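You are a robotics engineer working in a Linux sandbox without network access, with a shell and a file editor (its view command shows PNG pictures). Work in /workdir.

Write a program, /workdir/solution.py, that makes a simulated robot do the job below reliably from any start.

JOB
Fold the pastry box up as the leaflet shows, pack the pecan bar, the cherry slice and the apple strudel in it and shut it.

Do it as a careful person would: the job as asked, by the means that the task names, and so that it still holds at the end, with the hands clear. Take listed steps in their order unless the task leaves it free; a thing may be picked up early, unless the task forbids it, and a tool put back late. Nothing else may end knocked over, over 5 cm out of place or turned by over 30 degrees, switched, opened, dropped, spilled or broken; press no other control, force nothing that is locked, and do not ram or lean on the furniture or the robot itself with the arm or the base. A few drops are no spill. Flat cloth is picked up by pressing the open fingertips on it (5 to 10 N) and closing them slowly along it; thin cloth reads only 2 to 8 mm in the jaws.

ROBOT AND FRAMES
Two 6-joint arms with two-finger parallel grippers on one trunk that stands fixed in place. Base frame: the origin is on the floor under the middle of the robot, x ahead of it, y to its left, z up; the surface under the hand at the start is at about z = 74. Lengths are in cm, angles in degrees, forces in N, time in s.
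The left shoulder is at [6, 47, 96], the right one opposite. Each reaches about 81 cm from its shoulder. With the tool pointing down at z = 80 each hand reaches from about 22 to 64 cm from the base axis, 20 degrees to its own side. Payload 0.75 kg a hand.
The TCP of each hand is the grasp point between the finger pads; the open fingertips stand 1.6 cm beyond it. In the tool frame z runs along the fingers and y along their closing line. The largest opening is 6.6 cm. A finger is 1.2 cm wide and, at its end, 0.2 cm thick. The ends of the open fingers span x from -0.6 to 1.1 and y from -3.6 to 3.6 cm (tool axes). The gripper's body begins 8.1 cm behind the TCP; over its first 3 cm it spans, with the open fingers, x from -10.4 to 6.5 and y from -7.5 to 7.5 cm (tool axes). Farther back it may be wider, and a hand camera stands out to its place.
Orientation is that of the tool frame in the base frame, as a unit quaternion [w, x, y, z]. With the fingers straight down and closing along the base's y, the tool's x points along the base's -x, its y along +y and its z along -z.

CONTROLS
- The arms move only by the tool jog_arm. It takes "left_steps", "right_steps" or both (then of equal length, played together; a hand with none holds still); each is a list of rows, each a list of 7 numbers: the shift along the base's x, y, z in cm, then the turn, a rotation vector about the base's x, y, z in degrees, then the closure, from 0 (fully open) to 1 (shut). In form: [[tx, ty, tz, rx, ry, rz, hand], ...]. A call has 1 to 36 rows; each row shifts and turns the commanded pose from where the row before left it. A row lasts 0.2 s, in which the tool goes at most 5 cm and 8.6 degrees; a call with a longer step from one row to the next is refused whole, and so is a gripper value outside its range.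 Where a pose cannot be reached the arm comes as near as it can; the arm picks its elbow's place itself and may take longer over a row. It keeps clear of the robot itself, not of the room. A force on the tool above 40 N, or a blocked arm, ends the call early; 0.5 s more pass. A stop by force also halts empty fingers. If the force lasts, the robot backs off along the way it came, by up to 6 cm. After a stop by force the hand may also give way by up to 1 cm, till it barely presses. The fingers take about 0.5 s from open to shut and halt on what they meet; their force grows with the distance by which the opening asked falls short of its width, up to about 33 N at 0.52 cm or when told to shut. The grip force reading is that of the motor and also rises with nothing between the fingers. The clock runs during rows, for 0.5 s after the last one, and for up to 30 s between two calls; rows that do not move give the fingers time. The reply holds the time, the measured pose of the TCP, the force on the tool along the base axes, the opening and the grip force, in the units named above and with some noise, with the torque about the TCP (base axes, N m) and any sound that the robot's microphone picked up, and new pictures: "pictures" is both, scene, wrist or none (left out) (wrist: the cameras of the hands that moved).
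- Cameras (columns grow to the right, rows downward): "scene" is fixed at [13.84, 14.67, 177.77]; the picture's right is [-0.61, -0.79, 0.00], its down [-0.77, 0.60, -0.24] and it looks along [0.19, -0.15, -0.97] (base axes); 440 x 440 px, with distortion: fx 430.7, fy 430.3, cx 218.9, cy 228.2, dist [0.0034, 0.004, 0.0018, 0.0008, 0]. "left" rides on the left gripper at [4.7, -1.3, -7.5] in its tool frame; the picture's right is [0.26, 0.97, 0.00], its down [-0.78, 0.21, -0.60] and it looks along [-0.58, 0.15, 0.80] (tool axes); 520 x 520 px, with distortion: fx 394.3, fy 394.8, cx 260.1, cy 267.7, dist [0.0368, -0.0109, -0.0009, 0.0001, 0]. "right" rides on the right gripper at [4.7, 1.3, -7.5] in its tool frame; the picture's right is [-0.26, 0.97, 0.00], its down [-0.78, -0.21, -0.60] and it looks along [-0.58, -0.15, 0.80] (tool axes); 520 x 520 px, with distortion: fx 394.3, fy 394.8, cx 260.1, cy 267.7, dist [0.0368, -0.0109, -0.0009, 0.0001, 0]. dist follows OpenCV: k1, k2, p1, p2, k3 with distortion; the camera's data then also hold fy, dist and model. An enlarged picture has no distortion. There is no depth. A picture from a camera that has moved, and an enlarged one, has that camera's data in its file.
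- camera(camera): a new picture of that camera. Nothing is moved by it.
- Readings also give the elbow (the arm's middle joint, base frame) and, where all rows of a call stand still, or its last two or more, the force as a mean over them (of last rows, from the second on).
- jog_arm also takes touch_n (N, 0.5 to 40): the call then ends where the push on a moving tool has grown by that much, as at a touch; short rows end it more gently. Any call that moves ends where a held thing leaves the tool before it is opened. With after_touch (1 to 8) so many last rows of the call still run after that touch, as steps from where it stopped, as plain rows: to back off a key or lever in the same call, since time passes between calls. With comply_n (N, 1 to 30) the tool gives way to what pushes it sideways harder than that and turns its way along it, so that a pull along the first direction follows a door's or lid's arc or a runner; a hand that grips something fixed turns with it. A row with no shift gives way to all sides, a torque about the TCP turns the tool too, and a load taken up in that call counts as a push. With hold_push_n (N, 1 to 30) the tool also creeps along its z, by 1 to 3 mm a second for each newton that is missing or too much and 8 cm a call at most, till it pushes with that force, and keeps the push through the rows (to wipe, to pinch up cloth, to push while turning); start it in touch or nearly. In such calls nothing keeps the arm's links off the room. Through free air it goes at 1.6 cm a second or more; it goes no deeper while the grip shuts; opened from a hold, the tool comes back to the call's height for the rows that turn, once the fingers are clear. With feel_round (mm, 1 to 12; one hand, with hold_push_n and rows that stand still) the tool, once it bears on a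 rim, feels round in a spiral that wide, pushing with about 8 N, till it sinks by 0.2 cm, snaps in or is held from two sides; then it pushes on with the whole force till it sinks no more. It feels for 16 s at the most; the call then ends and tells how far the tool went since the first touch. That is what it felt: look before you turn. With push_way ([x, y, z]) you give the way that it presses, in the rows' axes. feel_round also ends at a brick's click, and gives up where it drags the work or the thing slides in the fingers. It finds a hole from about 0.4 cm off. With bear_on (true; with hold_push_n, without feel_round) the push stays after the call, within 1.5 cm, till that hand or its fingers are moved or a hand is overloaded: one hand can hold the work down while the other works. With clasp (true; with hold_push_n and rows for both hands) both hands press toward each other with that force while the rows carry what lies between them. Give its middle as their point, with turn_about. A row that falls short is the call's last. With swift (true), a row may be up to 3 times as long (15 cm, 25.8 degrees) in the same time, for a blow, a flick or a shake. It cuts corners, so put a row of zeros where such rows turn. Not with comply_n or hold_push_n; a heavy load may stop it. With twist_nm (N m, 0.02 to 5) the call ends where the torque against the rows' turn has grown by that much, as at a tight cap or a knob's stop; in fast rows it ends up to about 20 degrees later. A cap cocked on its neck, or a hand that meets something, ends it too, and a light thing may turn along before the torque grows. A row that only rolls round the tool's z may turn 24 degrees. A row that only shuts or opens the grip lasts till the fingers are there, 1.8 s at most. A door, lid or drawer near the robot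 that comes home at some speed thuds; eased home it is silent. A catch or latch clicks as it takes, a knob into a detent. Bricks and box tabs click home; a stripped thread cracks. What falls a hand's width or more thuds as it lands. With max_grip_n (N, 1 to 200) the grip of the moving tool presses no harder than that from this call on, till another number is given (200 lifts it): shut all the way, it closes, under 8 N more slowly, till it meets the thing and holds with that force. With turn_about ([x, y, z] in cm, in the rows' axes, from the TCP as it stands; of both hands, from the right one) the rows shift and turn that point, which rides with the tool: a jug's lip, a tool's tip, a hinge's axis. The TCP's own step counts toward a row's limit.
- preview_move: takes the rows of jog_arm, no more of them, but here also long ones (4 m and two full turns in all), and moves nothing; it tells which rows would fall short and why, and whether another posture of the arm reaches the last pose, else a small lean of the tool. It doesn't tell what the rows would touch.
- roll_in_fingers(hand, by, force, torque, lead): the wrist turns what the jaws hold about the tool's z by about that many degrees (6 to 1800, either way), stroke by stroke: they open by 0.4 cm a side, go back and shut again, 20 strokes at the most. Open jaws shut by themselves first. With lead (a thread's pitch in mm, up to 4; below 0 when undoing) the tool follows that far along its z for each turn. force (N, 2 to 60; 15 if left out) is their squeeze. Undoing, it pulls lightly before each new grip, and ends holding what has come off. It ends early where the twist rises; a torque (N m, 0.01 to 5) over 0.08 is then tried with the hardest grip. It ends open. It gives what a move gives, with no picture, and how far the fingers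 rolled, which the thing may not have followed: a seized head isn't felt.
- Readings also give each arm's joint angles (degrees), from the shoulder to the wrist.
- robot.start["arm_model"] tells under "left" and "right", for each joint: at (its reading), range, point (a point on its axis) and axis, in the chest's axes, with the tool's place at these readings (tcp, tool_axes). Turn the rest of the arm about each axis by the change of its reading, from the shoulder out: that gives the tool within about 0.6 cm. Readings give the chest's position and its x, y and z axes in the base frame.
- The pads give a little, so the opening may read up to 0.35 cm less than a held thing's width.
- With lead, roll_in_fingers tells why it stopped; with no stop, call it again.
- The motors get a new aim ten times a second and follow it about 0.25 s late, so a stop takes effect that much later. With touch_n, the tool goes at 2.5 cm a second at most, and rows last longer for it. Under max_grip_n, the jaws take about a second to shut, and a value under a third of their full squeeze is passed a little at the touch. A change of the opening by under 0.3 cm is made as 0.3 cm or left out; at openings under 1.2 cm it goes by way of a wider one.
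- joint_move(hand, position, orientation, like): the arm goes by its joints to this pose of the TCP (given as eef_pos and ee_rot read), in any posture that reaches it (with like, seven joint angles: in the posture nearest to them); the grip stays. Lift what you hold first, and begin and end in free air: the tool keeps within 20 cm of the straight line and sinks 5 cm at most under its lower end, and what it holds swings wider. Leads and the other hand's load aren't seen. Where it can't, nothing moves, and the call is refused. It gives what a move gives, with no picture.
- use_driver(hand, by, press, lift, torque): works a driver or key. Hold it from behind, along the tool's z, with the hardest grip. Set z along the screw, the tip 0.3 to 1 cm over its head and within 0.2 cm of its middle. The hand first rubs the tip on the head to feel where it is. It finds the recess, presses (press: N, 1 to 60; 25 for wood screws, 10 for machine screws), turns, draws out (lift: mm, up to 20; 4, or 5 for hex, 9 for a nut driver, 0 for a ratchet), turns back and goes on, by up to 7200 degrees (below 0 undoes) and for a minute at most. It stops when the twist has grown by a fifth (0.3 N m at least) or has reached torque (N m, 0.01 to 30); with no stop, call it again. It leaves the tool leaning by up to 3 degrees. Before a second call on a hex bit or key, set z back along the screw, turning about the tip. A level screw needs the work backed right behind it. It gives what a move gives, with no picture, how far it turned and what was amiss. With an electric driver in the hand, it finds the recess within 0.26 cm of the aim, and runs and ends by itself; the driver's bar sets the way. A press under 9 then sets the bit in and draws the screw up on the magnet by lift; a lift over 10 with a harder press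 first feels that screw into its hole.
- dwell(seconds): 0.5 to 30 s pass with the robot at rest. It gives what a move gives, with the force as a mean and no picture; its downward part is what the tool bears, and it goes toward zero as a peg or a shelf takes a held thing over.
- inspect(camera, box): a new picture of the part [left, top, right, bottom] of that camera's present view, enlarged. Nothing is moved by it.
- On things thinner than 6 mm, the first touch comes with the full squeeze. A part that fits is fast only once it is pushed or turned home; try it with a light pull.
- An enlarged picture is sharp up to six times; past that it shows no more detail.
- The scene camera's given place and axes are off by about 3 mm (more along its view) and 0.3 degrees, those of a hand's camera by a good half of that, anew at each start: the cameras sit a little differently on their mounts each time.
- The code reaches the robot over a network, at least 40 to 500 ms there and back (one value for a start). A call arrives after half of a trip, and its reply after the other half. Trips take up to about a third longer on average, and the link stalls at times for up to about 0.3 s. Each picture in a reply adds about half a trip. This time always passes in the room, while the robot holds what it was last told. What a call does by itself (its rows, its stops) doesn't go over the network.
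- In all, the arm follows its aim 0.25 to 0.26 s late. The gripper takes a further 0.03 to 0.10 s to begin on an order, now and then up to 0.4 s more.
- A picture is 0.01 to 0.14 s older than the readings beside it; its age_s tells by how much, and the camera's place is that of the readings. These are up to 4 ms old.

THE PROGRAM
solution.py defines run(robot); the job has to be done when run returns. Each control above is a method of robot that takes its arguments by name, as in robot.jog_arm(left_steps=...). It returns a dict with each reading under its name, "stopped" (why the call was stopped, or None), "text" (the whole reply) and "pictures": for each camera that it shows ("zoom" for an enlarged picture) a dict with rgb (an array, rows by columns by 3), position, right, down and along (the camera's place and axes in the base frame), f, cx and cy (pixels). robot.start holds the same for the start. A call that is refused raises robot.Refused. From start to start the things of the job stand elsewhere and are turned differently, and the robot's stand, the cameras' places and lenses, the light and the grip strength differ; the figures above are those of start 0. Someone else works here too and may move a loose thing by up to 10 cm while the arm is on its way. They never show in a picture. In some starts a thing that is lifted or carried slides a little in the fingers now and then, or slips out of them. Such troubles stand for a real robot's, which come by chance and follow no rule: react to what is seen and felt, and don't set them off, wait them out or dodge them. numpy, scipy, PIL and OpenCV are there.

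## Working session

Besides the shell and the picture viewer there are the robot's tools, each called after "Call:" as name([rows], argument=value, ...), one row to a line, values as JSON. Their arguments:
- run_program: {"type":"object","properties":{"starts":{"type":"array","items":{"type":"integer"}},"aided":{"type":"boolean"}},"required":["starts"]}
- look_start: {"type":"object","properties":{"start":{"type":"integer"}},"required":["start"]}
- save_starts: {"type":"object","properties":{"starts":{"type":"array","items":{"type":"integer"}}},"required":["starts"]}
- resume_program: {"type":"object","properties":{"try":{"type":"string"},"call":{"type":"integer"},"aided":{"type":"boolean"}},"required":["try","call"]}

Start 0 reads:
time_s: 0.0
left_eef_pos: [32.61, 13.54, 101.86]
left_ee_rot: [-0.004, 0.002, 1.0, 0.006]
left_contact_force: [1.1, -0.3, -0.5]
left_torque: [-0.01, 0.03, -0.01]
left_opening: 6.59
left_grip_force: 0.1
left_joint angles: [51.5, 14.1, 0.0, 79.3, 0.0, 87.4, 51.3]
left_elbow: [14.19, 36.7, 123.61]
right_eef_pos: [31.07, -16.77, 107.1]
right_ee_rot: [-0.004, -0.002, 1.0, -0.006]
right_contact_force: [-0.1, -0.3, 0.5]
right_torque: [0.01, -0.01, -0.02]
right_opening: 6.59
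right_grip_force: 0.1
right_joint angles: [50.4, 7.2, 0.0, 78.9, -0.1, 94.8, 50.1]
right_elbow: [12.19, -39.6, 124.99]
chest position: [-0.01, -0.01, 96.0]
chest axes: [[1.0, 0.0, 0.0], [0.0, 1.0, 0.0], [0.0, 0.0, 1.0]]
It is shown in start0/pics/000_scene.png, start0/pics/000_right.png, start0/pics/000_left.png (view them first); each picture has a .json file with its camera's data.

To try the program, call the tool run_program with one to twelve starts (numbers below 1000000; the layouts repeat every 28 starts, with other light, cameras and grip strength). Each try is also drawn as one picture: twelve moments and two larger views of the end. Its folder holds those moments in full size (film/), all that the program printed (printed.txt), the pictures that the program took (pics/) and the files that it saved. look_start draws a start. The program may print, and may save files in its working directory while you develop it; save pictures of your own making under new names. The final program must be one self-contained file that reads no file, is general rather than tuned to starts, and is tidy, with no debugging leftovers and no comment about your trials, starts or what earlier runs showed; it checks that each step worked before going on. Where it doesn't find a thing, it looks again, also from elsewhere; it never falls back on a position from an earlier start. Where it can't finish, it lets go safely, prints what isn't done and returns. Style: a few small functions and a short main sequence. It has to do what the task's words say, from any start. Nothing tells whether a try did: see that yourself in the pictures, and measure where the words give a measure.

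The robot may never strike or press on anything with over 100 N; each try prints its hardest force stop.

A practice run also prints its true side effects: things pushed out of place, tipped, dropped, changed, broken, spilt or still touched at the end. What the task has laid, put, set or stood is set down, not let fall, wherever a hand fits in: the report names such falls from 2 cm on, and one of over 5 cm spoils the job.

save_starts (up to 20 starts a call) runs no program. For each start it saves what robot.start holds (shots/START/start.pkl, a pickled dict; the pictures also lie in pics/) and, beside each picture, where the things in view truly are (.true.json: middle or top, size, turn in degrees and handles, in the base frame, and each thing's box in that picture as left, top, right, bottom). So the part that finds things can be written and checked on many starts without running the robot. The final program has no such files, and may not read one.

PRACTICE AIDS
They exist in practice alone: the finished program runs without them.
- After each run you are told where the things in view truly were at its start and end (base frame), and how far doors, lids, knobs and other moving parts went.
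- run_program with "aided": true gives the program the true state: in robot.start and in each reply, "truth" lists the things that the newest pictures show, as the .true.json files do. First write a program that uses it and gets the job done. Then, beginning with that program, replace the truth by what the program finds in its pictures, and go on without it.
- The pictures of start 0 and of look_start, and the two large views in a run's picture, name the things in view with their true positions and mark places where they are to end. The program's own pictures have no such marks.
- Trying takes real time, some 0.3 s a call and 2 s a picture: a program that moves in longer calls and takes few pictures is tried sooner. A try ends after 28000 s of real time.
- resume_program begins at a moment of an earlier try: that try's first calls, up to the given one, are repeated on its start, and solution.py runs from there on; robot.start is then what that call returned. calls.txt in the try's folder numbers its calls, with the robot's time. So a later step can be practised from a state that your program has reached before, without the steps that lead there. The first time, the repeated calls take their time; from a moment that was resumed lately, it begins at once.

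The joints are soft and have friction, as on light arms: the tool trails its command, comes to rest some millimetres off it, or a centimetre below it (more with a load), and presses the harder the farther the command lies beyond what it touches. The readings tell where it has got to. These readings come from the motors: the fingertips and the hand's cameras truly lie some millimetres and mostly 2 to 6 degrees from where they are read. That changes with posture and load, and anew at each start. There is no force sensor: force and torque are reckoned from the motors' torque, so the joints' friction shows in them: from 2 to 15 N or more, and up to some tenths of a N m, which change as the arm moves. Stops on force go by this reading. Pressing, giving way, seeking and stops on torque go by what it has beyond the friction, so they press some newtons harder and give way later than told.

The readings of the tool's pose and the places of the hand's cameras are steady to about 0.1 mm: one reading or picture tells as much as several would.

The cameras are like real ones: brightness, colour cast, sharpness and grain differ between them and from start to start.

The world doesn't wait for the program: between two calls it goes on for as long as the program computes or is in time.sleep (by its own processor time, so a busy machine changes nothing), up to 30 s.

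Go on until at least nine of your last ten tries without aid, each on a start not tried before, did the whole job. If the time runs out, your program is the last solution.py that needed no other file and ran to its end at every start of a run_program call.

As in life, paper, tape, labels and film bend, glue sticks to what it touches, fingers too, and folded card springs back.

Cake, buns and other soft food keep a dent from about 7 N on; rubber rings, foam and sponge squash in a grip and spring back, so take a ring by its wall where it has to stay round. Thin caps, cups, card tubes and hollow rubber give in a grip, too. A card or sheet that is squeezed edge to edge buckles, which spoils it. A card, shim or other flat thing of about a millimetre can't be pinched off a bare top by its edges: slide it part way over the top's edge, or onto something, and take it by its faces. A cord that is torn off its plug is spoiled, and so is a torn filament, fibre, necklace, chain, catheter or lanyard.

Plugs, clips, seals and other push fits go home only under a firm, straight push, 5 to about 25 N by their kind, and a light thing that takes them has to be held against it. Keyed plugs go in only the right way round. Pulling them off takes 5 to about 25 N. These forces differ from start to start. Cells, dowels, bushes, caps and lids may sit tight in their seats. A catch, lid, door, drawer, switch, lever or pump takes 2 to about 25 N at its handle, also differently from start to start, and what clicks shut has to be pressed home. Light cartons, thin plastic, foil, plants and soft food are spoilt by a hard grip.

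```bash
cd /workdir; ls -laR . | head -50; nproc; free -g; python3 -V
```

```text
.:
total 16
drwxr-xr-x  4 agent agent 4096 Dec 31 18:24 .
drwxr-xr-x 22 root  root  4096 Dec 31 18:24 ..
drwxr-xr-x  2 agent agent 4096 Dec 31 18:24 pics
drwxr-xr-x  3 agent agent 4096 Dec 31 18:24 start0

./pics:
total 8
drwxr-xr-x 2 agent agent 4096 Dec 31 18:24 .
drwxr-xr-x 4 agent agent 4096 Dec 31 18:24 ..

./start0:
total 12
drwxr-xr-x 3 agent agent 4096 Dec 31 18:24 .
drwxr-xr-x 4 agent agent 4096 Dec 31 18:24 ..
drwxr-xr-x 2 agent agent 4096 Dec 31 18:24 pics

./start0/pics:
total 996
drwxr-xr-x 2 agent agent   4096 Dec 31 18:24 .
drwxr-xr-x 3 agent agent   4096 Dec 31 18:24 ..
-rw-r--r-- 1 agent agent    271 Jan  1  1970 000_left.json
-rw-r--r-- 1 agent agent 327625 Jan  1  1970 000_left.png
-rw-r--r-- 1 agent agent    276 Jan  1  1970 000_right.json
-rw-r--r-- 1 agent agent 359262 Jan  1  1970 000_right.png
-rw-r--r-- 1 agent agent    273 Jan  1  1970 000_scene.json
-rw-r--r-- 1 agent agent 308141 Jan  1  1970 000_scene.png
2
               total        used        free      shared  buff/cache   available
Mem:               3           0           3           0           0           3
Swap:              0           0           0
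Python 3.13.15
```

View /workdir/start0/pics/000_scene.png

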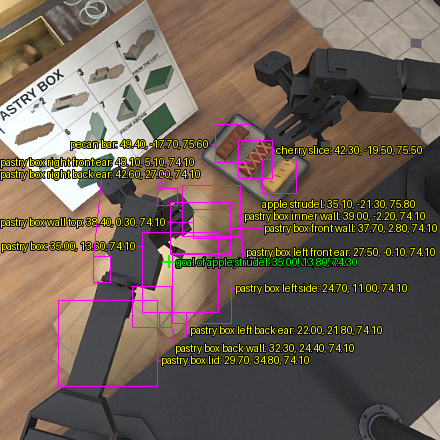

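View /workdir/start0/pics/000_left.png

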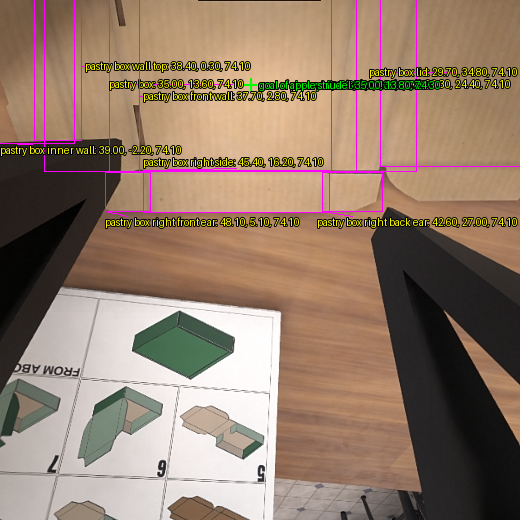

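View /workdir/start0/pics/000_right.png

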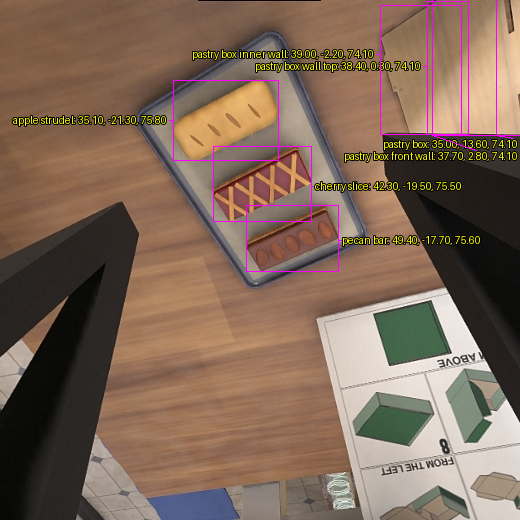

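Call:
save_starts(starts=[0,1,2,3,4,5,6,7,8,9,10,11,12,13])

```text
shots/0: start.pkl, pics/000_scene.true.json, pics/000_right.true.json, pics/000_left.true.json
shots/1: start.pkl, pics/000_scene.true.json, pics/000_right.true.json, pics/000_left.true.json
shots/2: start.pkl, pics/000_scene.true.json, pics/000_right.true.json, pics/000_left.true.json
shots/3: start.pkl, pics/000_scene.true.json, pics/000_right.true.json, pics/000_left.true.json
shots/4: start.pkl, pics/000_scene.true.json, pics/000_right.true.json, pics/000_left.true.json
shots/5: start.pkl, pics/000_scene.true.json, pics/000_right.true.json, pics/000_left.true.json
shots/6: start.pkl, pics/000_scene.true.json, pics/000_right.true.json, pics/000_left.true.json
shots/7: start.pkl, pics/000_scene.true.json, pics/000_right.true.json, pics/000_left.true.json
shots/8: start.pkl, pics/000_scene.true.json, pics/000_right.true.json, pics/000_left.true.json
shots/9: start.pkl, pics/000_scene.true.json, pics/000_right.true.json, pics/000_left.true.json
shots/10: start.pkl, pics/000_scene.true.json, pics/000_right.true.json, pics/000_left.true.json
shots/11: start.pkl, pics/000_scene.true.json, pics/000_right.true.json, pics/000_left.true.json
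shots/12: start.pkl, pics/000_scene.true.json, pics/000_right.true.json, pics/000_left.true.json
shots/13: start.pkl, pics/000_scene.true.json, pics/000_right.true.json, pics/000_left.true.json
```

Call:
look_start(start=1)

```text
time_s: 0.0
left_eef_pos: [33.14, 12.15, 102.17]
left_ee_rot: [-0.005, 0.002, 1.0, 0.007]
left_contact_force: [1.5, 0.0, -0.5]
left_torque: [-0.02, -0.03, -0.01]
left_opening: 6.59
left_grip_force: 0.1
left_joint angles: [52.1, 17.2, 0.0, 74.3, 0.0, 89.6, 51.8]
left_elbow: [14.88, 35.5, 122.9]
right_eef_pos: [27.36, -9.04, 106.86]
right_ee_rot: [-0.004, -0.001, 1.0, -0.007]
right_contact_force: [-0.5, 0.0, -1.0]
right_torque: [0.05, -0.04, -0.02]
right_opening: 6.59
right_grip_force: 0.1
right_joint angles: [60.6, 16.3, 0.0, 66.6, 0.1, 98.1, 60.4]
right_elbow: [12.92, -34.69, 123.1]
chest position: [0.0, -0.02, 96.0]
chest axes: [[1.0, 0.0, 0.0], [0.0, 1.0, 0.0], [0.0, 0.0, 1.0]]
pictures: runs/002_start1/pics/000_scene.png, runs/002_start1/pics/000_right.png, runs/002_start1/pics/000_left.png
```

```bash
cd /workdir; cat shots/0/pics/000_scene.true.json; echo; cat shots/0/pics/000_scene.json; echo; python3 -c "
import pickle
s=pickle.load(open('shots/0/start.pkl','rb'))
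for k,v in s.items():
    if k=='pictures':
        for c,p in v.items(): print(c,{a:(b if a!='rgb' else b.shape) for a,b in p.items()})
    else: print(k,repr(v))
"; pip list 2>/dev/null
```

```text
{"time_s": 0.0, "things": [{"name": "pastry box", "centre": [35.0, 13.6, 74.1], "size": [16.8, 17.8, 0.3], "yaw": 14.0, "tilt": 0, "foot_top_z": [74.0, 74.3], "box": [142, 232, 218, 312]}, {"name": "pecan bar", "centre": [49.4, -17.7, 75.6], "size": [3.8, 10.0, 2.4], "yaw": -166.0, "tilt": 0, "foot_top_z": [74.4, 76.8], "box": [215, 124, 249, 162]}, {"name": "pastry box inside", "top": [35.0, 13.8, 74.3], "size": [14.1, 14.1], "yaw": 14.0}, {"name": "cherry slice", "centre": [42.3, -19.5, 75.5], "size": [3.8, 10.0, 2.3], "yaw": -166.0, "tilt": 0, "foot_top_z": [74.4, 76.7], "box": [238, 140, 272, 178]}, {"name": "apple strudel", "centre": [35.1, -21.3, 75.8], "size": [4.0, 10.0, 2.8], "yaw": -168.0, "tilt": 0, "foot_top_z": [74.4, 77.2], "box": [262, 159, 296, 193]}, {"name": "pastry box left side", "centre": [24.7, 11.0, 74.1], "moves": "turns", "axis": [-0.24, 0.97, 0.0], "pivot": [26.9, 11.6, 74.1], "now": 0.0, "shut_open": [90.0, 0.0], "box": [172, 254, 231, 323]}, {"name": "pastry box back wall", "centre": [32.3, 24.4, 74.1], "moves": "turns", "axis": [0.97, 0.24, 0.0], "pivot": [32.8, 22.2, 74.1], "now": -0.0, "shut_open": [90.0, 0.0], "box": [132, 286, 171, 327]}, {"name": "pastry box front wall", "centre": [37.7, 2.8, 74.1], "moves": "turns", "axis": [-0.97, -0.24, 0.0], "pivot": [37.2, 5.0, 74.1], "now": -0.0, "shut_open": [90.0, 0.0], "box": [170, 202, 230, 253]}, {"name": "pastry box right side", "centre": [45.4, 16.2, 74.1], "moves": "turns", "axis": [0.24, -0.97, 0.0], "pivot": [43.2, 15.7, 74.1], "now": 0.0, "shut_open": [90.0, 0.0]}, {"name": "pastry box left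 back ear", "centre": [22.0, 21.8, 74.1], "handles": [[22.4, 23.9, 74.1]], "moves": "turns", "axis": [0.97, 0.24, 0.0], "pivot": [22.5, 19.3, 74.1], "now": 0.0, "shut_open": [90.0, 0.0], "box": [159, 312, 186, 337]}, {"name": "pastry box wall top", "centre": [38.4, 0.3, 74.1], "moves": "turns", "axis": [-0.97, -0.24, 0.0], "pivot": [38.3, 0.6, 74.1], "now": -0.0, "shut_open": [90.0, 0.0], "box": [193, 209, 230, 238]}, {"name": "pastry box left front ear", "centre": [27.5, -0.1, 74.1], "handles": [[28.9, -2.0, 74.1]], "moves": "turns", "axis": [-0.97, -0.24, 0.0], "pivot": [26.7, 2.7, 74.1], "now": -0.0, "shut_open": [90.0, 0.0], "box": [218, 237, 242, 265]}, {"name": "pastry box right back ear", "centre": [42.6, 27.0, 74.1], "handles": [[41.8, 28.7, 74.1]], "moves": "turns", "axis": [0.97, 0.24, 0.0], "pivot": [43.3, 24.5, 74.1], "now": 0.0, "shut_open": [90.0, 0.0], "box": [93, 256, 110, 282]}, {"name": "pastry box inner wall", "centre": [39.0, -2.2, 74.1], "handles": [[39.3, -3.6, 74.1]], "moves": "turns", "axis": [-0.97, -0.24, 0.0], "pivot": [38.4, -0.1, 74.1], "now": -0.0, "shut_open": [90.0, 0.0], "box": [182, 185, 240, 236]}, {"name": "pastry box right front ear", "centre": [48.1, 5.1, 74.1], "handles": [[48.2, 2.9, 74.1]], "moves": "turns", "axis": [-0.97, -0.24, 0.0], "pivot": [47.5, 7.9, 74.1], "now": -0.0, "shut_open": [90.0, 0.0], "box": [157, 188, 177, 205]}, {"name": "pastry box lid", "centre": [29.7, 34.8, 74.1], "moves": "turns", "axis": [0.97, 0.24, 0.0], "pivot": [31.7, 26.6, 74.1], "now": 0.0, "shut_open": [90.0, 0.0], "box": [58, 300, 157, 386]}]}
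{"position": [13.84, 14.67, 177.77], "right": [-0.6137, -0.7896, 0.0], "down": [-0.7663, 0.5956, -0.2407], "along": [0.1901, -0.1477, -0.9706], "f": 430.7, "cx": 218.9, "cy": 228.2, "fy": 430.3, "dist": [0.0034, 0.004, 0.0018, 0.0008, 0], "model": "radial", "age_s": 0.089}
stopped None
text 'time_s: 0.0\nleft_eef_pos: [32.61, 13.54, 101.86]\nleft_ee_rot: [-0.004, 0.002, 1.0, 0.006]\nleft_contact_force: [1.1, -0.3, -0.5]\nleft_torque: [-0.01, 0.03, -0.01]\nleft_opening: 6.59\nleft_grip_force: 0.1\nleft_joint angles: [51.5, 14.1, 0.0, 79.3, 0.0, 87.4, 51.3]\nleft_elbow: [14.19, 36.7, 123.61]\nright_eef_pos: [31.07, -16.77, 107.1]\nright_ee_rot: [-0.004, -0.002, 1.0, -0.006]\nright_contact_force: [-0.1, -0.3, 0.5]\nright_torque: [0.01, -0.01, -0.02]\nright_opening: 6.59\nright_grip_force: 0.1\nright_joint angles: [50.4, 7.2, 0.0, 78.9, -0.1, 94.8, 50.1]\nright_elbow: [12.19, -39.6, 124.99]\nchest position: [-0.01, -0.01, 96.0]\nchest axes: [[1.0, 0.0, 0.0], [0.0, 1.0, 0.0], [0.0, 0.0, 1.0]]'
time_s 0.0
left_eef_pos [32.61, 13.54, 101.86]
left_ee_rot [-0.004, 0.002, 1.0, 0.006]
left_contact_force [1.1, -0.3, -0.5]
left_torque [-0.01, 0.03, -0.01]
left_opening 6.59
left_grip_force 0.1
left_joint angles [51.5, 14.1, 0.0, 79.3, 0.0, 87.4, 51.3]
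left_elbow [14.19, 36.7, 123.61]
right_eef_pos [31.07, -16.77, 107.1]
right_ee_rot [-0.004, -0.002, 1.0, -0.006]
right_contact_force [-0.1, -0.3, 0.5]
right_torque [0.01, -0.01, -0.02]
right_opening 6.59
right_grip_force 0.1
right_joint angles [50.4, 7.2, 0.0, 78.9, -0.1, 94.8, 50.1]
right_elbow [12.19, -39.6, 124.99]
chest position [-0.01, -0.01, 96.0]
chest axes [[1.0, 0.0, 0.0], [0.0, 1.0, 0.0], [0.0, 0.0, 1.0]]
scene {'position': array([ 13.84,  14.67, 177.77]), 'right': array([-0.6137, -0.7896,  0.    ]), 'down': array([-0.7663,  0.5956, -0.2407]), 'along': array([ 0.1901, -0.1477, -0.9706]), 'f': 430.7, 'cx': 218.9, 'cy': 228.2, 'fy': 430.3, 'dist': array([0.0034, 0.004 , 0.0018, 0.0008, 0.    ]), 'model': 'radial', 'age_s': 0.089, 'rgb': (440, 440, 3)}
right {'position': array([ 26.42, -15.4 , 114.67]), 'right': array([ 0.2519,  0.9676, -0.0147]), 'down': array([ 0.7812, -0.1943,  0.5931]), 'along': array([ 0.5711, -0.1609, -0.805 ]), 'f': 394.3, 'cx': 260.1, 'cy': 267.7, 'fy': 394.8, 'dist': array([ 0.0368, -0.0109, -0.0009,  0.0001,  0.    ]), 'model': 'radial', 'age_s': 0.097, 'rgb': (520, 520, 3)}
left {'position': array([ 28.  ,  12.29, 109.4 ]), 'right': array([-0.2538,  0.9672,  0.0138]), 'down': array([0.7815, 0.1965, 0.5921]), 'along': array([ 0.57  ,  0.1611, -0.8057]), 'f': 394.3, 'cx': 260.1, 'cy': 267.7, 'fy': 394.8, 'dist': array([ 0.0368, -0.0109, -0.0009,  0.0001,  0.    ]), 'model': 'radial', 'age_s': 0.078, 'rgb': (520, 520, 3)}
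arm_model {'left': {'at': [51.49, 14.14, 0.0, 79.31, -0.02, 87.45, 51.29], 'range': [[-175.0, 175.0], [-104.0, 70.0], [0.0, 0.0], [2.0, 178.0], [-175.0, 175.0], [-105.0, 126.0], [-175.0, 175.0]], 'point': [[6.0, 47.0, -4.8], [6.0, 47.0, 0.0], [6.0, 47.0, 0.0], [14.16, 36.75, 27.64], [26.59, 21.13, 26.44], [32.8, 13.32, 25.84], [32.71, 13.45, 15.36]], 'axis': [[0.0, 0.0, -1.0], [0.7825, 0.6227, 0.0], [0.0, 0.0, 0.0], [0.7825, 0.6227, 0.0], [-0.6216, 0.7811, 0.06], [0.7825, 0.6227, 0.0003], [0.0094, -0.0124, 0.9999]], 'slides': [False, False, False, False, False, False, False], 'tcp': [32.62, 13.56, 5.86], 'tool_axes': [[-1.0, 0.0027, 0.0087], [0.0028, 0.9999, 0.0123], [-0.0086, 0.0124, -0.9999]]}, 'right': {'at': [50.38, 7.17, 0.0, 78.91, -0.09, 94.8, 50.12], 'range': [[-175.0, 175.0], [-104.0, 70.0], [0.0, 0.0], [2.0, 178.0], [-175.0, 175.0], [-105.0, 126.0], [-175.0, 175.0]], 'point': [[6.0, -47.0, -4.81], [6.0, -47.0, 0.0], [6.0, -47.0, 0.0], [12.16, -39.56, 29.02], [24.88, -24.19, 30.39], [31.25, -16.51, 31.07], [31.15, -16.64, 20.6]], 'axis': [[0.0, 0.0, 1.0], [-0.7702, 0.6378, 0.0], [0.0, 0.0, 0.0], [-0.7702, 0.6378, 0.0], [0.6363, 0.7684, 0.0683], [-0.7702, 0.6378, -0.0015], [-0.0087, -0.0129, -0.9999]], 'slides': [False, False, False, False, False, False, False], 'tcp': [31.08, -16.77, 11.1], 'tool_axes': [[-1.0, -0.0035, 0.0079], [-0.0036, 0.9999, -0.0128], [-0.0079, -0.0129, -0.9999]]}}
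```

Call:
save_starts(starts=[14,15,16,17,18,19,20,21,22,23,24,25,26,27])

```text
shots/14: start.pkl, pics/000_scene.true.json, pics/000_right.true.json, pics/000_left.true.json
shots/15: start.pkl, pics/000_scene.true.json, pics/000_right.true.json, pics/000_left.true.json
shots/16: start.pkl, pics/000_scene.true.json, pics/000_right.true.json, pics/000_left.true.json
shots/17: start.pkl, pics/000_scene.true.json, pics/000_right.true.json, pics/000_left.true.json
shots/18: start.pkl, pics/000_scene.true.json, pics/000_right.true.json, pics/000_left.true.json
shots/19: start.pkl, pics/000_scene.true.json, pics/000_right.true.json, pics/000_left.true.json
shots/20: start.pkl, pics/000_scene.true.json, pics/000_right.true.json, pics/000_left.true.json
shots/21: start.pkl, pics/000_scene.true.json, pics/000_right.true.json, pics/000_left.true.json
shots/22: start.pkl, pics/000_scene.true.json, pics/000_right.true.json, pics/000_left.true.json
shots/23: start.pkl, pics/000_scene.true.json, pics/000_right.true.json, pics/000_left.true.json
shots/24: start.pkl, pics/000_scene.true.json, pics/000_right.true.json, pics/000_left.true.json
shots/25: start.pkl, pics/000_scene.true.json, pics/000_right.true.json, pics/000_left.true.json
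shots/26: start.pkl, pics/000_scene.true.json, pics/000_right.true.json, pics/000_left.true.json
shots/27: start.pkl, pics/000_scene.true.json, pics/000_right.true.json, pics/000_left.true.json
```

```bash
cd /workdir; python3 -c "
import json,glob,pickle
import numpy as np
from PIL import Image
for i in range(28):
    th={}
    for c in ['scene','left','right']:
        for t in json.load(open(f'shots/{i}/pics/000_{c}.true.json'))['things']: th[t['name']]=t
    b=th.get('pastry box'); 
    s=pickle.load(open(f'shots/{i}/start.pkl','rb'))
    print(i,b['centre'],b['size'],b['yaw'],th['pastry box inside']['size'],'lid',th.get('pastry box lid',{}).get('centre'),[ (n[:5],th[n]['centre'],th[n]['size'],th[n]['yaw']) for n in th if 'pastry box' not in n], s['pictures']['scene']['position'])
ims=[]
for i in range(28):
    s=pickle.load(open(f'shots/{i}/start.pkl','rb'))
    ims.append(s['pictures']['scene']['rgb'])
for k in range(0,28,12):
    a=ims[k:k+12]
    while len(a)<12:a.append(a[0]*0)
    Image.fromarray(np.vstack([np.hstack(a[j:j+4]) for j in range(0,12,4)])).save(f'/workdir/pics/m{k}.png')
"; python3 -c "import cv2,scipy,numpy;print(cv2.__version__,scipy.__version__,numpy.__version__)"; python3 -c "import matplotlib"; python3 -c "import mujoco"
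```

```text
0 [35.0, 13.6, 74.1] [16.8, 17.8, 0.3] 14.0 [14.1, 14.1] lid [29.7, 34.8, 74.1] [('pecan', [49.4, -17.7, 75.6], [3.8, 10.0, 2.4], -166.0), ('cherr', [42.3, -19.5, 75.5], [3.8, 10.0, 2.3], -166.0), ('apple', [35.1, -21.3, 75.8], [4.0, 10.0, 2.8], -168.0)] [ 13.84  14.67 177.77]
1 [47.7, 18.9, 74.1] [16.8, 17.8, 0.3] 6.0 [14.1, 14.1] lid None [('pecan', [64.5, -15.1, 75.6], [3.8, 10.0, 2.4], -179.0), ('cherr', [57.1, -15.3, 75.5], [3.8, 10.0, 2.3], -179.0), ('apple', [49.7, -15.6, 75.8], [4.0, 10.0, 2.8], 179.0)] [ 39.06  89.74 138.95]
2 [39.3, 11.8, 74.1] [16.8, 17.8, 0.3] -11.0 [14.1, 14.1] lid None [('pecan', [43.8, -25.0, 75.6], [3.8, 10.0, 2.4], 165.0), ('cherr', [36.6, -23.2, 75.5], [3.8, 10.0, 2.3], 165.0), ('apple', [29.5, -21.4, 75.8], [4.0, 10.0, 2.8], 163.0), ('bakin', [36.6, -23.2, 74.5], [24.0, 16.0, 1.1], 166.0)] [ 16.83  72.27 152.74]
3 [40.9, 9.1, 74.1] [16.8, 17.8, 0.3] -43.0 [14.1, 14.1] lid None [('pecan', [57.4, -26.8, 75.6], [3.8, 10.0, 2.4], -139.0), ('cherr', [51.9, -31.7, 75.5], [3.8, 10.0, 2.3], -139.0), ('apple', [46.3, -36.6, 75.8], [4.0, 10.0, 2.8], -141.0), ('bakin', [51.9, -31.7, 74.5], [24.0, 16.0, 1.1], -138.0)] [   7.45 -110.26  217.15]
4 [31.2, 8.5, 74.1] [16.8, 17.8, 0.3] -6.0 [14.1, 14.1] lid None [('pecan', [42.4, -25.1, 75.6], [3.8, 10.0, 2.4], 4.0), ('cherr', [49.8, -24.6, 75.5], [3.8, 10.0, 2.3], 4.0), ('apple', [57.2, -24.0, 75.8], [4.0, 10.0, 2.8], 2.0), ('bakin', [49.8, -24.6, 74.5], [24.0, 16.0, 1.1], 4.0)] [ 17.62 -58.02 154.07]
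5 [41.4, 11.9, 74.1] [16.8, 17.8, 0.3] -32.0 [14.1, 14.1] lid None [('pecan', [54.4, -28.5, 75.6], [3.8, 10.0, 2.4], -166.0), ('cherr', [47.3, -30.4, 75.5], [3.8, 10.0, 2.3], -166.0), ('apple', [40.1, -32.3, 75.8], [4.0, 10.0, 2.8], -168.0), ('bakin', [47.3, -30.4, 74.5], [24.0, 16.0, 1.1], -165.0)] [ -0.43 111.9  153.45]
6 [31.8, 20.1, 74.1] [16.8, 17.8, 0.3] 21.0 [14.1, 14.1] lid None [('pecan', [31.6, -18.7, 75.6], [3.8, 10.0, 2.4], 11.0), ('cherr', [38.9, -17.2, 75.5], [3.8, 10.0, 2.3], 11.0), ('apple', [46.1, -15.7, 75.8], [4.0, 10.0, 2.8], 9.0), ('bakin', [38.9, -17.2, 74.5], [24.0, 16.0, 1.1], 12.0)] [ 29.3   75.49 160.2 ]
7 [50.9, 16.6, 74.1] [16.8, 17.8, 0.3] 3.0 [14.1, 14.1] lid None [('pecan', [55.7, -25.0, 75.6], [3.8, 10.0, 2.4], 57.0), ('cherr', [59.7, -18.8, 75.5], [3.8, 10.0, 2.3], 57.0), ('apple', [63.7, -12.6, 75.8], [4.0, 10.0, 2.8], 55.0), ('bakin', [59.7, -18.8, 74.5], [24.0, 16.0, 1.1], 57.0)] [ 35.11  86.89 134.42]
8 [46.2, 12.1, 74.1] [16.8, 17.8, 0.3] 19.0 [14.1, 14.1] lid [39.1, 32.8, 74.1] [('pecan', [39.7, -28.5, 75.6], [3.8, 10.0, 2.4], 127.0), ('cherr', [35.2, -22.7, 75.5], [3.8, 10.0, 2.3], 127.0), ('apple', [30.6, -16.8, 75.8], [4.0, 10.0, 2.8], 125.0)] [  34.76 -107.11  155.19]
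9 [30.5, 15.8, 74.1] [16.8, 17.8, 0.3] -11.0 [14.1, 14.1] lid [34.6, 37.3, 74.1] [('pecan', [39.5, -21.5, 75.6], [3.8, 10.0, 2.4], -47.0), ('cherr', [44.6, -26.9, 75.5], [3.8, 10.0, 2.3], -47.0), ('apple', [49.7, -32.2, 75.8], [4.0, 10.0, 2.8], -49.0), ('bakin', [44.6, -26.9, 74.5], [24.0, 16.0, 1.1], -46.0)] [-20.87 117.19 206.8 ]
10 [43.9, -1.4, 74.1] [16.8, 17.8, 0.3] -16.0 [14.1, 14.1] lid None [('pecan', [35.3, -30.3, 75.6], [3.8, 10.0, 2.4], -25.0), ('cherr', [42.1, -33.3, 75.5], [3.8, 10.0, 2.3], -25.0), ('apple', [48.8, -36.3, 75.8], [4.0, 10.0, 2.8], -27.0), ('bakin', [42.1, -33.3, 74.5], [24.0, 16.0, 1.1], -24.0)] [-67.64 150.05 201.04]
11 [35.3, 18.9, 74.1] [16.8, 17.8, 0.3] -12.0 [14.1, 14.1] lid None [('pecan', [39.3, -21.8, 75.6], [3.8, 10.0, 2.4], -163.0), ('cherr', [32.3, -24.1, 75.5], [3.8, 10.0, 2.3], -162.0), ('apple', [25.2, -26.4, 75.8], [4.0, 10.0, 2.8], -165.0), ('bakin', [32.3, -24.1, 74.5], [24.0, 16.0, 1.1], -162.0)] [  10.3  -110.97  214.61]
12 [46.0, 18.5, 74.1] [16.8, 17.8, 0.3] -2.0 [14.1, 14.1] lid None [('pecan', [42.7, -21.4, 75.6], [3.8, 10.0, 2.4], 134.0), ('cherr', [37.5, -16.1, 75.5], [3.8, 10.0, 2.3], 134.0), ('apple', [32.4, -10.8, 75.8], [4.0, 10.0, 2.8], 132.0), ('bakin', [37.5, -16.1, 74.5], [24.0, 16.0, 1.1], 134.0)] [-37.31 -65.19 162.2 ]
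13 [33.3, 20.6, 74.1] [16.8, 17.8, 0.3] 25.0 [14.1, 14.1] lid None [('pecan', [36.5, -9.3, 75.6], [3.8, 10.0, 2.4], -120.0), ('cherr', [32.9, -15.7, 75.5], [3.8, 10.0, 2.3], -120.0), ('apple', [29.3, -22.2, 75.8], [4.0, 10.0, 2.8], -122.0), ('bakin', [32.9, -15.7, 74.5], [24.0, 16.0, 1.1], -119.0)] [  3.06  85.68 141.26]
14 [35.8, 18.8, 74.1] [16.8, 17.8, 0.3] -17.0 [14.1, 14.1] lid None [('pecan', [38.5, -18.7, 75.6], [3.8, 10.0, 2.4], -157.0), ('cherr', [31.8, -21.7, 75.5], [3.8, 10.0, 2.3], -157.0), ('apple', [25.0, -24.7, 75.8], [4.0, 10.0, 2.8], -159.0), ('bakin', [31.8, -21.7, 74.5], [24.0, 16.0, 1.1], -156.0)] [-50.17  98.11 217.9 ]
15 [40.1, 19.1, 74.1] [16.8, 17.8, 0.3] 15.0 [14.1, 14.1] lid [34.6, 40.2, 74.1] [('pecan', [47.5, -34.0, 75.6], [3.8, 10.0, 2.4], 115.0), ('cherr', [44.4, -27.3, 75.5], [3.8, 10.0, 2.3], 115.0), ('apple', [41.2, -20.6, 75.8], [4.0, 10.0, 2.8], 113.0)] [ 37.69 -73.36 145.14]
16 [47.1, 17.1, 74.1] [16.8, 17.8, 0.3] -10.0 [14.1, 14.1] lid None [('pecan', [48.1, -20.9, 75.6], [3.8, 10.0, 2.4], -54.0), ('cherr', [52.5, -26.8, 75.5], [3.8, 10.0, 2.3], -54.0), ('apple', [56.9, -32.7, 75.8], [4.0, 10.0, 2.8], -56.0), ('bakin', [52.5, -26.8, 74.5], [24.0, 16.0, 1.1], -53.0)] [   2.64 -132.76  178.42]
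17 [46.7, 4.0, 74.1] [16.8, 17.8, 0.3] 13.0 [14.1, 14.1] lid [41.6, 25.3, 74.1] [('pecan', [41.2, -31.8, 75.6], [3.8, 10.0, 2.4], 29.0), ('cherr', [47.6, -28.1, 75.5], [3.8, 10.0, 2.3], 29.0), ('apple', [54.0, -24.4, 75.8], [4.0, 10.0, 2.8], 27.0), ('bakin', [47.6, -28.1, 74.5], [24.0, 16.0, 1.1], 30.0)] [ -0.36 -38.84 157.39]
18 [46.8, 10.8, 74.1] [16.8, 17.8, 0.3] -16.0 [14.1, 14.1] lid None [('pecan', [28.6, -23.7, 75.6], [3.8, 10.0, 2.4], 13.0), ('cherr', [35.8, -22.0, 75.5], [3.8, 10.0, 2.3], 13.0), ('apple', [43.0, -20.2, 75.8], [4.0, 10.0, 2.8], 11.0), ('bakin', [35.8, -22.0, 74.5], [24.0, 16.0, 1.1], 14.0)] [  8.11  87.36 136.44]
19 [36.5, 18.1, 74.1] [16.8, 17.8, 0.3] -6.0 [14.1, 14.1] lid None [('pecan', [35.0, -9.5, 75.6], [3.8, 10.0, 2.4], -15.0), ('cherr', [42.2, -11.4, 75.5], [3.8, 10.0, 2.3], -15.0), ('apple', [49.4, -13.2, 75.8], [4.0, 10.0, 2.8], -17.0), ('bakin', [42.2, -11.4, 74.5], [24.0, 16.0, 1.1], -15.0)] [-27.79  80.38 174.52]
20 [44.8, 4.4, 74.1] [16.8, 17.8, 0.3] -11.0 [14.1, 14.1] lid None [('pecan', [35.9, -41.4, 75.6], [3.8, 10.0, 2.4], 113.0), ('cherr', [32.9, -34.6, 75.5], [3.8, 10.0, 2.3], 113.0), ('apple', [30.0, -27.8, 75.8], [4.0, 10.0, 2.8], 111.0), ('bakin', [32.9, -34.6, 74.5], [24.0, 16.0, 1.1], 114.0)] [ 26.81  78.22 142.43]
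21 [50.7, 11.6, 74.1] [16.8, 17.8, 0.3] -6.0 [14.1, 14.1] lid None [('pecan', [51.5, -17.6, 75.6], [3.8, 10.0, 2.4], -127.0), ('cherr', [47.1, -23.5, 75.5], [3.8, 10.0, 2.3], -127.0), ('apple', [42.7, -29.5, 75.8], [4.0, 10.0, 2.8], -129.0), ('bakin', [47.1, -23.5, 74.5], [24.0, 16.0, 1.1], -126.0)] [  6.39 102.37 168.6 ]
22 [46.6, 20.1, 74.1] [16.8, 17.8, 0.3] 27.0 [14.1, 14.1] lid [36.5, 39.5, 74.1] [('pecan', [38.8, -19.6, 75.6], [3.8, 10.0, 2.4], -16.0), ('cherr', [46.0, -21.5, 75.5], [3.8, 10.0, 2.3], -16.0), ('apple', [53.1, -23.5, 75.8], [4.0, 10.0, 2.8], -18.0), ('bakin', [46.0, -21.5, 74.5], [24.0, 16.0, 1.1], -15.0)] [  2.6   81.09 137.84]
23 [33.5, 3.5, 74.1] [16.8, 17.8, 0.3] 16.0 [14.1, 14.1] lid None [('pecan', [41.9, -27.1, 75.6], [3.8, 10.0, 2.4], -128.0), ('cherr', [37.4, -33.0, 75.5], [3.8, 10.0, 2.3], -128.0), ('apple', [32.9, -38.9, 75.8], [4.0, 10.0, 2.8], -130.0), ('bakin', [37.4, -33.0, 74.5], [24.0, 16.0, 1.1], -127.0)] [ 18.19 -58.51 164.59]
24 [49.0, 17.8, 74.1] [16.8, 17.8, 0.3] -20.0 [14.1, 14.1] lid None [('pecan', [51.2, -32.5, 75.6], [3.8, 10.0, 2.4], 116.0), ('cherr', [47.9, -25.9, 75.5], [3.8, 10.0, 2.3], 116.0), ('apple', [44.5, -19.3, 75.8], [4.0, 10.0, 2.8], 114.0), ('bakin', [47.9, -25.9, 74.5], [24.0, 16.0, 1.1], 117.0)] [ 27.35   8.16 186.66]
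25 [36.2, 15.9, 74.1] [16.8, 17.8, 0.3] 14.0 [14.1, 14.1] lid None [('pecan', [50.7, -12.7, 75.6], [3.8, 10.0, 2.4], -91.0), ('cherr', [50.7, -20.1, 75.5], [3.8, 10.0, 2.3], -90.0), ('apple', [50.7, -27.5, 75.8], [4.0, 10.0, 2.8], -93.0), ('bakin', [50.7, -20.1, 74.5], [24.0, 16.0, 1.1], -90.0)] [  7.03  77.7  142.45]
26 [46.4, 1.3, 74.1] [16.8, 17.8, 0.3] 0.0 [14.1, 14.1] lid [46.4, 23.2, 74.1] [('pecan', [56.6, -30.7, 75.6], [3.8, 10.0, 2.4], 162.0), ('cherr', [49.5, -28.5, 75.5], [3.8, 10.0, 2.3], 162.0), ('apple', [42.4, -26.4, 75.8], [4.0, 10.0, 2.8], 160.0), ('bakin', [49.5, -28.5, 74.5], [24.0, 16.0, 1.1], 163.0)] [ 39.97  73.14 134.37]
27 [30.4, 7.1, 74.1] [16.8, 17.8, 0.3] -17.0 [14.1, 14.1] lid [36.7, 28.0, 74.1] [('pecan', [30.2, -38.1, 75.6], [3.8, 10.0, 2.4], -23.0), ('cherr', [37.0, -41.0, 75.5], [3.8, 10.0, 2.3], -23.0), ('apple', [43.8, -43.8, 75.8], [4.0, 10.0, 2.8], -25.0), ('bakin', [37.0, -41.0, 74.5], [24.0, 16.0, 1.1], -23.0)] [  3.17 -33.71 215.32]
4.12.0 1.16.1 2.3.5Traceback (most recent call last):
  File "<string>", line 1, in <module>
    import matplotlib
ModuleNotFoundError: No module named 'matplotlib'
```

View /workdir/pics/m0.png

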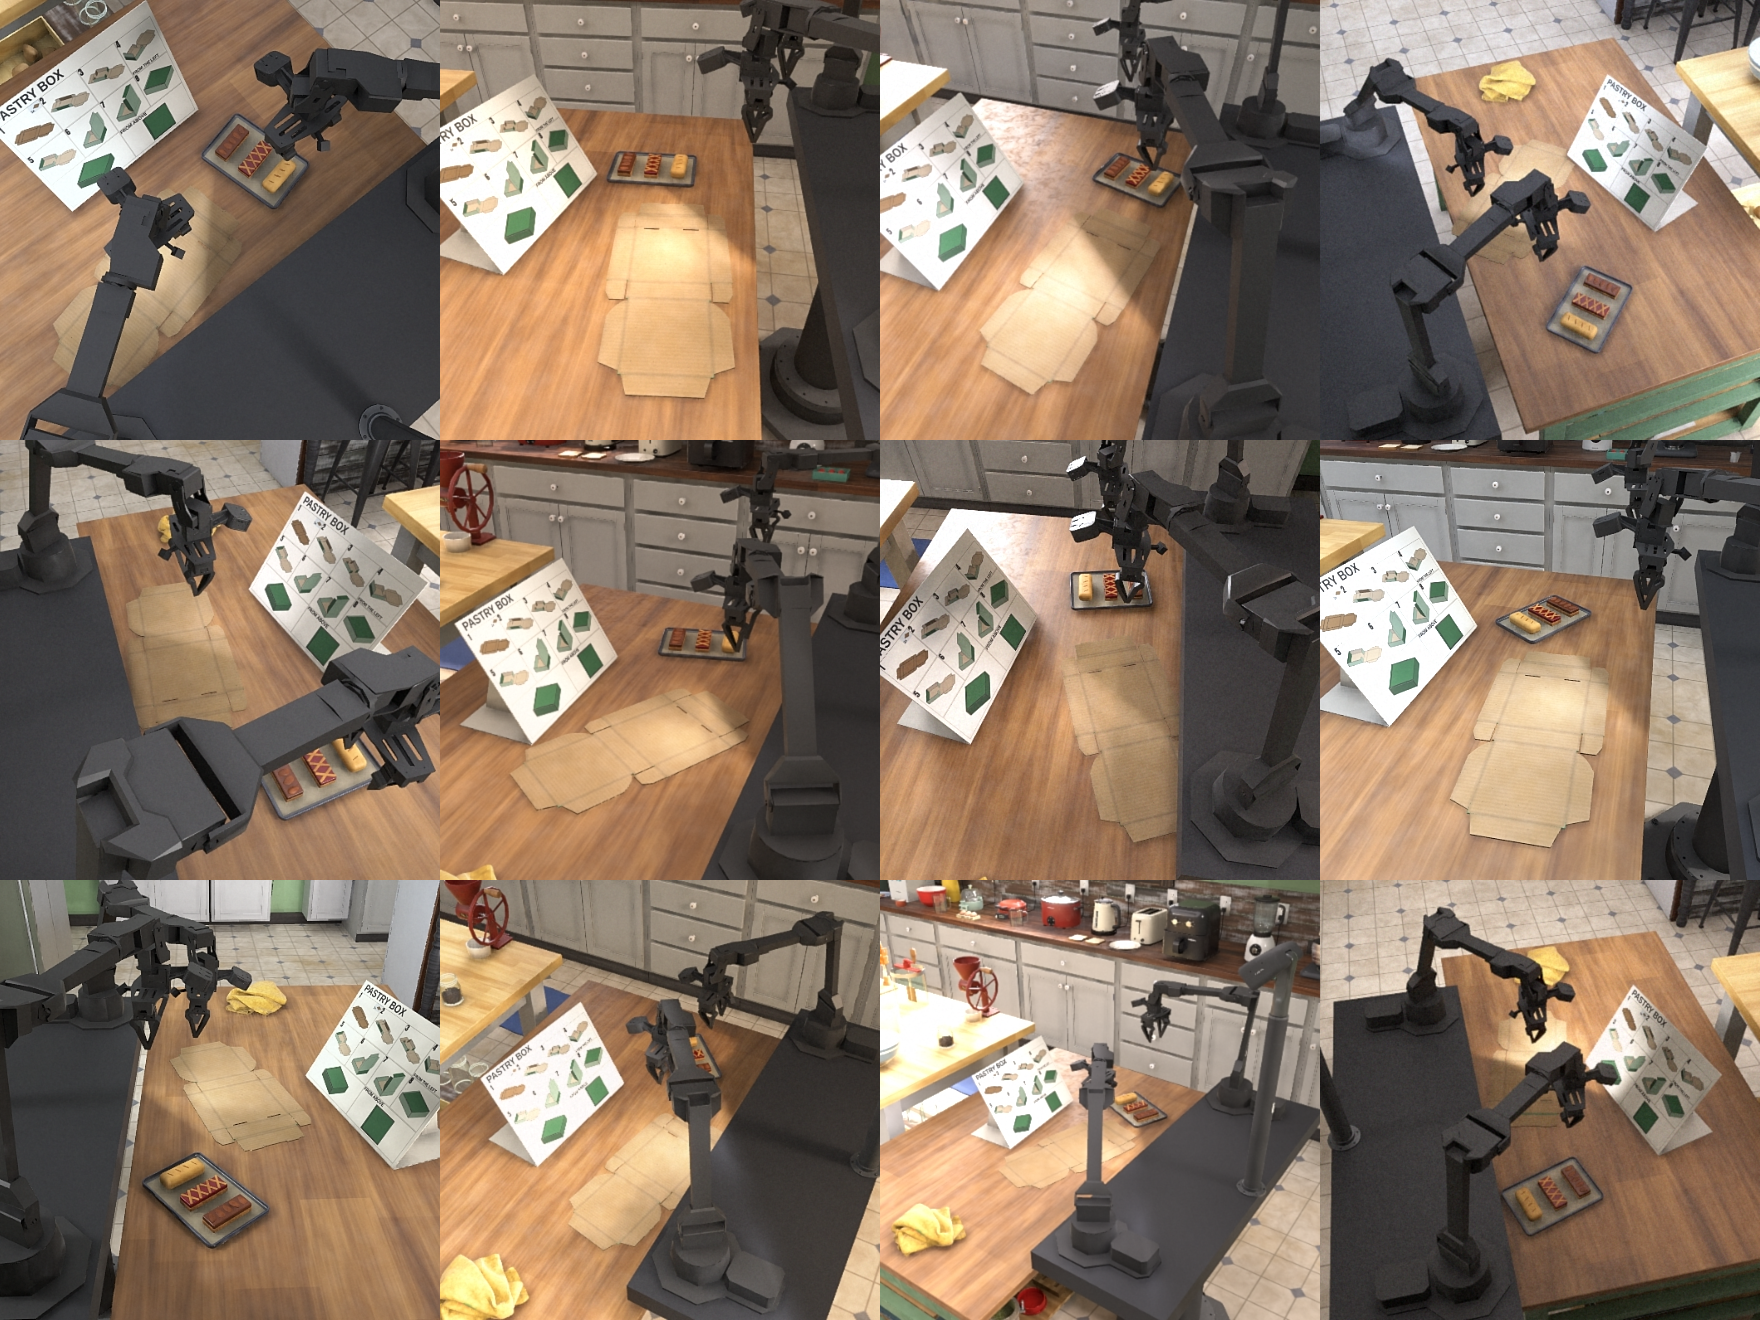

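Call:
run_program(starts=[1], aided=true)

```text
start 1: the program ran to its end; ended at 5 s after 11 calls; force stops 0; side effects: none; picture: runs/004_start1/film.png
truly, at the start (base frame, cm): pastry box middle [47.7, 18.9, 74.1], turned 6.0 degrees; pecan bar middle [64.5, -15.1, 75.6], turned -179.0 degrees; pastry box inside top [47.7, 19.1, 74.3], turned 6.0 degrees; cherry slice middle [57.1, -15.3, 75.5], turned -179.0 degrees; apple strudel middle [49.7, -15.6, 75.8], turned 179.0 degrees; pastry box left side middle [37.1, 17.8, 74.1], turned to 0.0 degrees (shut 90.0, open 0.0); pastry box left front ear middle [38.3, 6.4, 74.1], turned to -0.0 degrees (shut 90.0, open 0.0); pastry box front wall middle [48.9, 7.8, 74.1], turned to -0.0 degrees (shut 90.0, open 0.0); pastry box left back ear middle [36.0, 28.8, 74.1], turned to 0.0 degrees (shut 90.0, open 0.0); pastry box wall top middle [49.1, 5.2, 74.1], turned to -0.0 degrees (shut 90.0, open 0.0); pastry box inner wall middle [49.4, 2.7, 74.1], turned to -0.0 degrees (shut 90.0, open 0.0); pastry box back wall middle [46.5, 30.0, 74.1], turned to -0.0 degrees (shut 90.0, open 0.0); pastry box right side middle [58.3, 20.0, 74.1], turned to 0.0 degrees (shut 90.0, open 0.0); pastry box right front ear middle [59.5, 8.7, 74.1], turned to -0.0 degrees (shut 90.0, open 0.0); pastry box left lid wing middle [35.7, 39.9, 74.1], turned to 0.0 degrees (shut 90.0, open 0.0); pastry box right back ear middle [57.1, 31.1, 74.1], turned to 0.0 degrees (shut 90.0, open 0.0)
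truly, at the end (base frame, cm): pastry box middle [47.7, 18.9, 74.1], turned 6.0 degrees; pecan bar middle [64.5, -15.1, 75.6], turned -179.0 degrees; pastry box inside top [47.7, 19.1, 74.3], turned 6.0 degrees; cherry slice middle [57.1, -15.3, 75.5], turned -179.0 degrees; apple strudel middle [49.7, -15.6, 75.8], turned 179.0 degrees; pastry box left side middle [37.1, 17.8, 74.1], turned to 0.0 degrees (shut 90.0, open 0.0); pastry box left front ear middle [38.3, 6.4, 74.1], turned to -0.0 degrees (shut 90.0, open 0.0); pastry box front wall middle [48.9, 7.8, 74.1], turned to -0.0 degrees (shut 90.0, open 0.0); pastry box left back ear middle [36.0, 28.8, 74.1], turned to 0.0 degrees (shut 90.0, open 0.0); pastry box wall top middle [49.1, 5.2, 74.1], turned to -0.0 degrees (shut 90.0, open 0.0); pastry box inner wall middle [49.4, 2.7, 74.1], turned to -0.0 degrees (shut 90.0, open 0.0); pastry box back wall middle [46.5, 30.0, 74.1], turned to -0.0 degrees (shut 90.0, open 0.0); pastry box right side middle [58.3, 20.0, 74.1], turned to 0.0 degrees (shut 90.0, open 0.0); pastry box right front ear middle [59.5, 8.7, 74.1], turned to -0.0 degrees (shut 90.0, open 0.0); pastry box left lid wing middle [35.7, 39.9, 74.1], turned to 0.0 degrees (shut 90.0, open 0.0); pastry box right back ear middle [57.1, 31.1, 74.1], turned to 0.0 degrees (shut 90.0, open 0.0)
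truly, parts that move: pastry box left side turns from 90 (shut) to 0 (open) degrees: 0 at the start, 0 to 0 on the way, 0 at the end; pastry box left front ear turns from 90 (shut) to 0 (open) degrees: -0 at the start, -0 to -0 on the way, -0 at the end; pastry box front wall turns from 90 (shut) to 0 (open) degrees: -0 at the start, -0 to -0 on the way, -0 at the end; pastry box left back ear turns from 90 (shut) to 0 (open) degrees: 0 at the start, 0 to 0 on the way, 0 at the end; pastry box wall top turns from 90 (shut) to 0 (open) degrees: -0 at the start, -0 to -0 on the way, -0 at the end; pastry box inner wall turns from 90 (shut) to 0 (open) degrees: -0 at the start, -0 to -0 on the way, -0 at the end; pastry box back wall turns from 90 (shut) to 0 (open) degrees: -0 at the start, -0 to -0 on the way, -0 at the end; pastry box right side turns from 90 (shut) to 0 (open) degrees: 0 at the start, 0 to 0 on the way, 0 at the end
2.09 times; it has an f, cx and cy of its own
5.48 times; it has an f, cx and cy of its own
5.48 times; it has an f, cx and cy of its own
5.48 times; it has an f, cx and cy of its own
4.88 times; it has an f, cx and cy of its own
```

```bash
cd /workdir; ls -R runs/004_start1; cat runs/004_start1/calls.txt
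```

```text
runs/004_start1:
calls.txt
film
film.png
pics
printed.txt
solution.py

runs/004_start1/film:
00_0s.png
01_0s.png
02_0s.png
03_0s.png
04_0s.png
05_0s.png
06_5s.png
07_5s.png
08_5s.png
09_5s.png
10_5s.png
11_5s.png

runs/004_start1/pics:
000_left.json
000_left.png
000_right.json
000_right.png
000_scene.json
000_scene.png
001_zoom.json
001_zoom.png
002_zoom.json
002_zoom.png
003_zoom.json
003_zoom.png
004_zoom.json
004_zoom.png
005_zoom.json
005_zoom.png
006_zoom.json
006_zoom.png
007_zoom.json
007_zoom.png
008_right.json
008_right.png
009_left.json
009_left.png
010_zoom.json
010_zoom.png
011_zoom.json
011_zoom.png
1 0.2 s inspect
2 0.6 s inspect
3 1.1 s inspect
4 1.5 s inspect
5 1.9 s inspect
6 2.4 s inspect
7 2.8 s inspect
8 3.2 s camera
9 3.7 s camera
10 4.1 s inspect
11 4.5 s inspect
```

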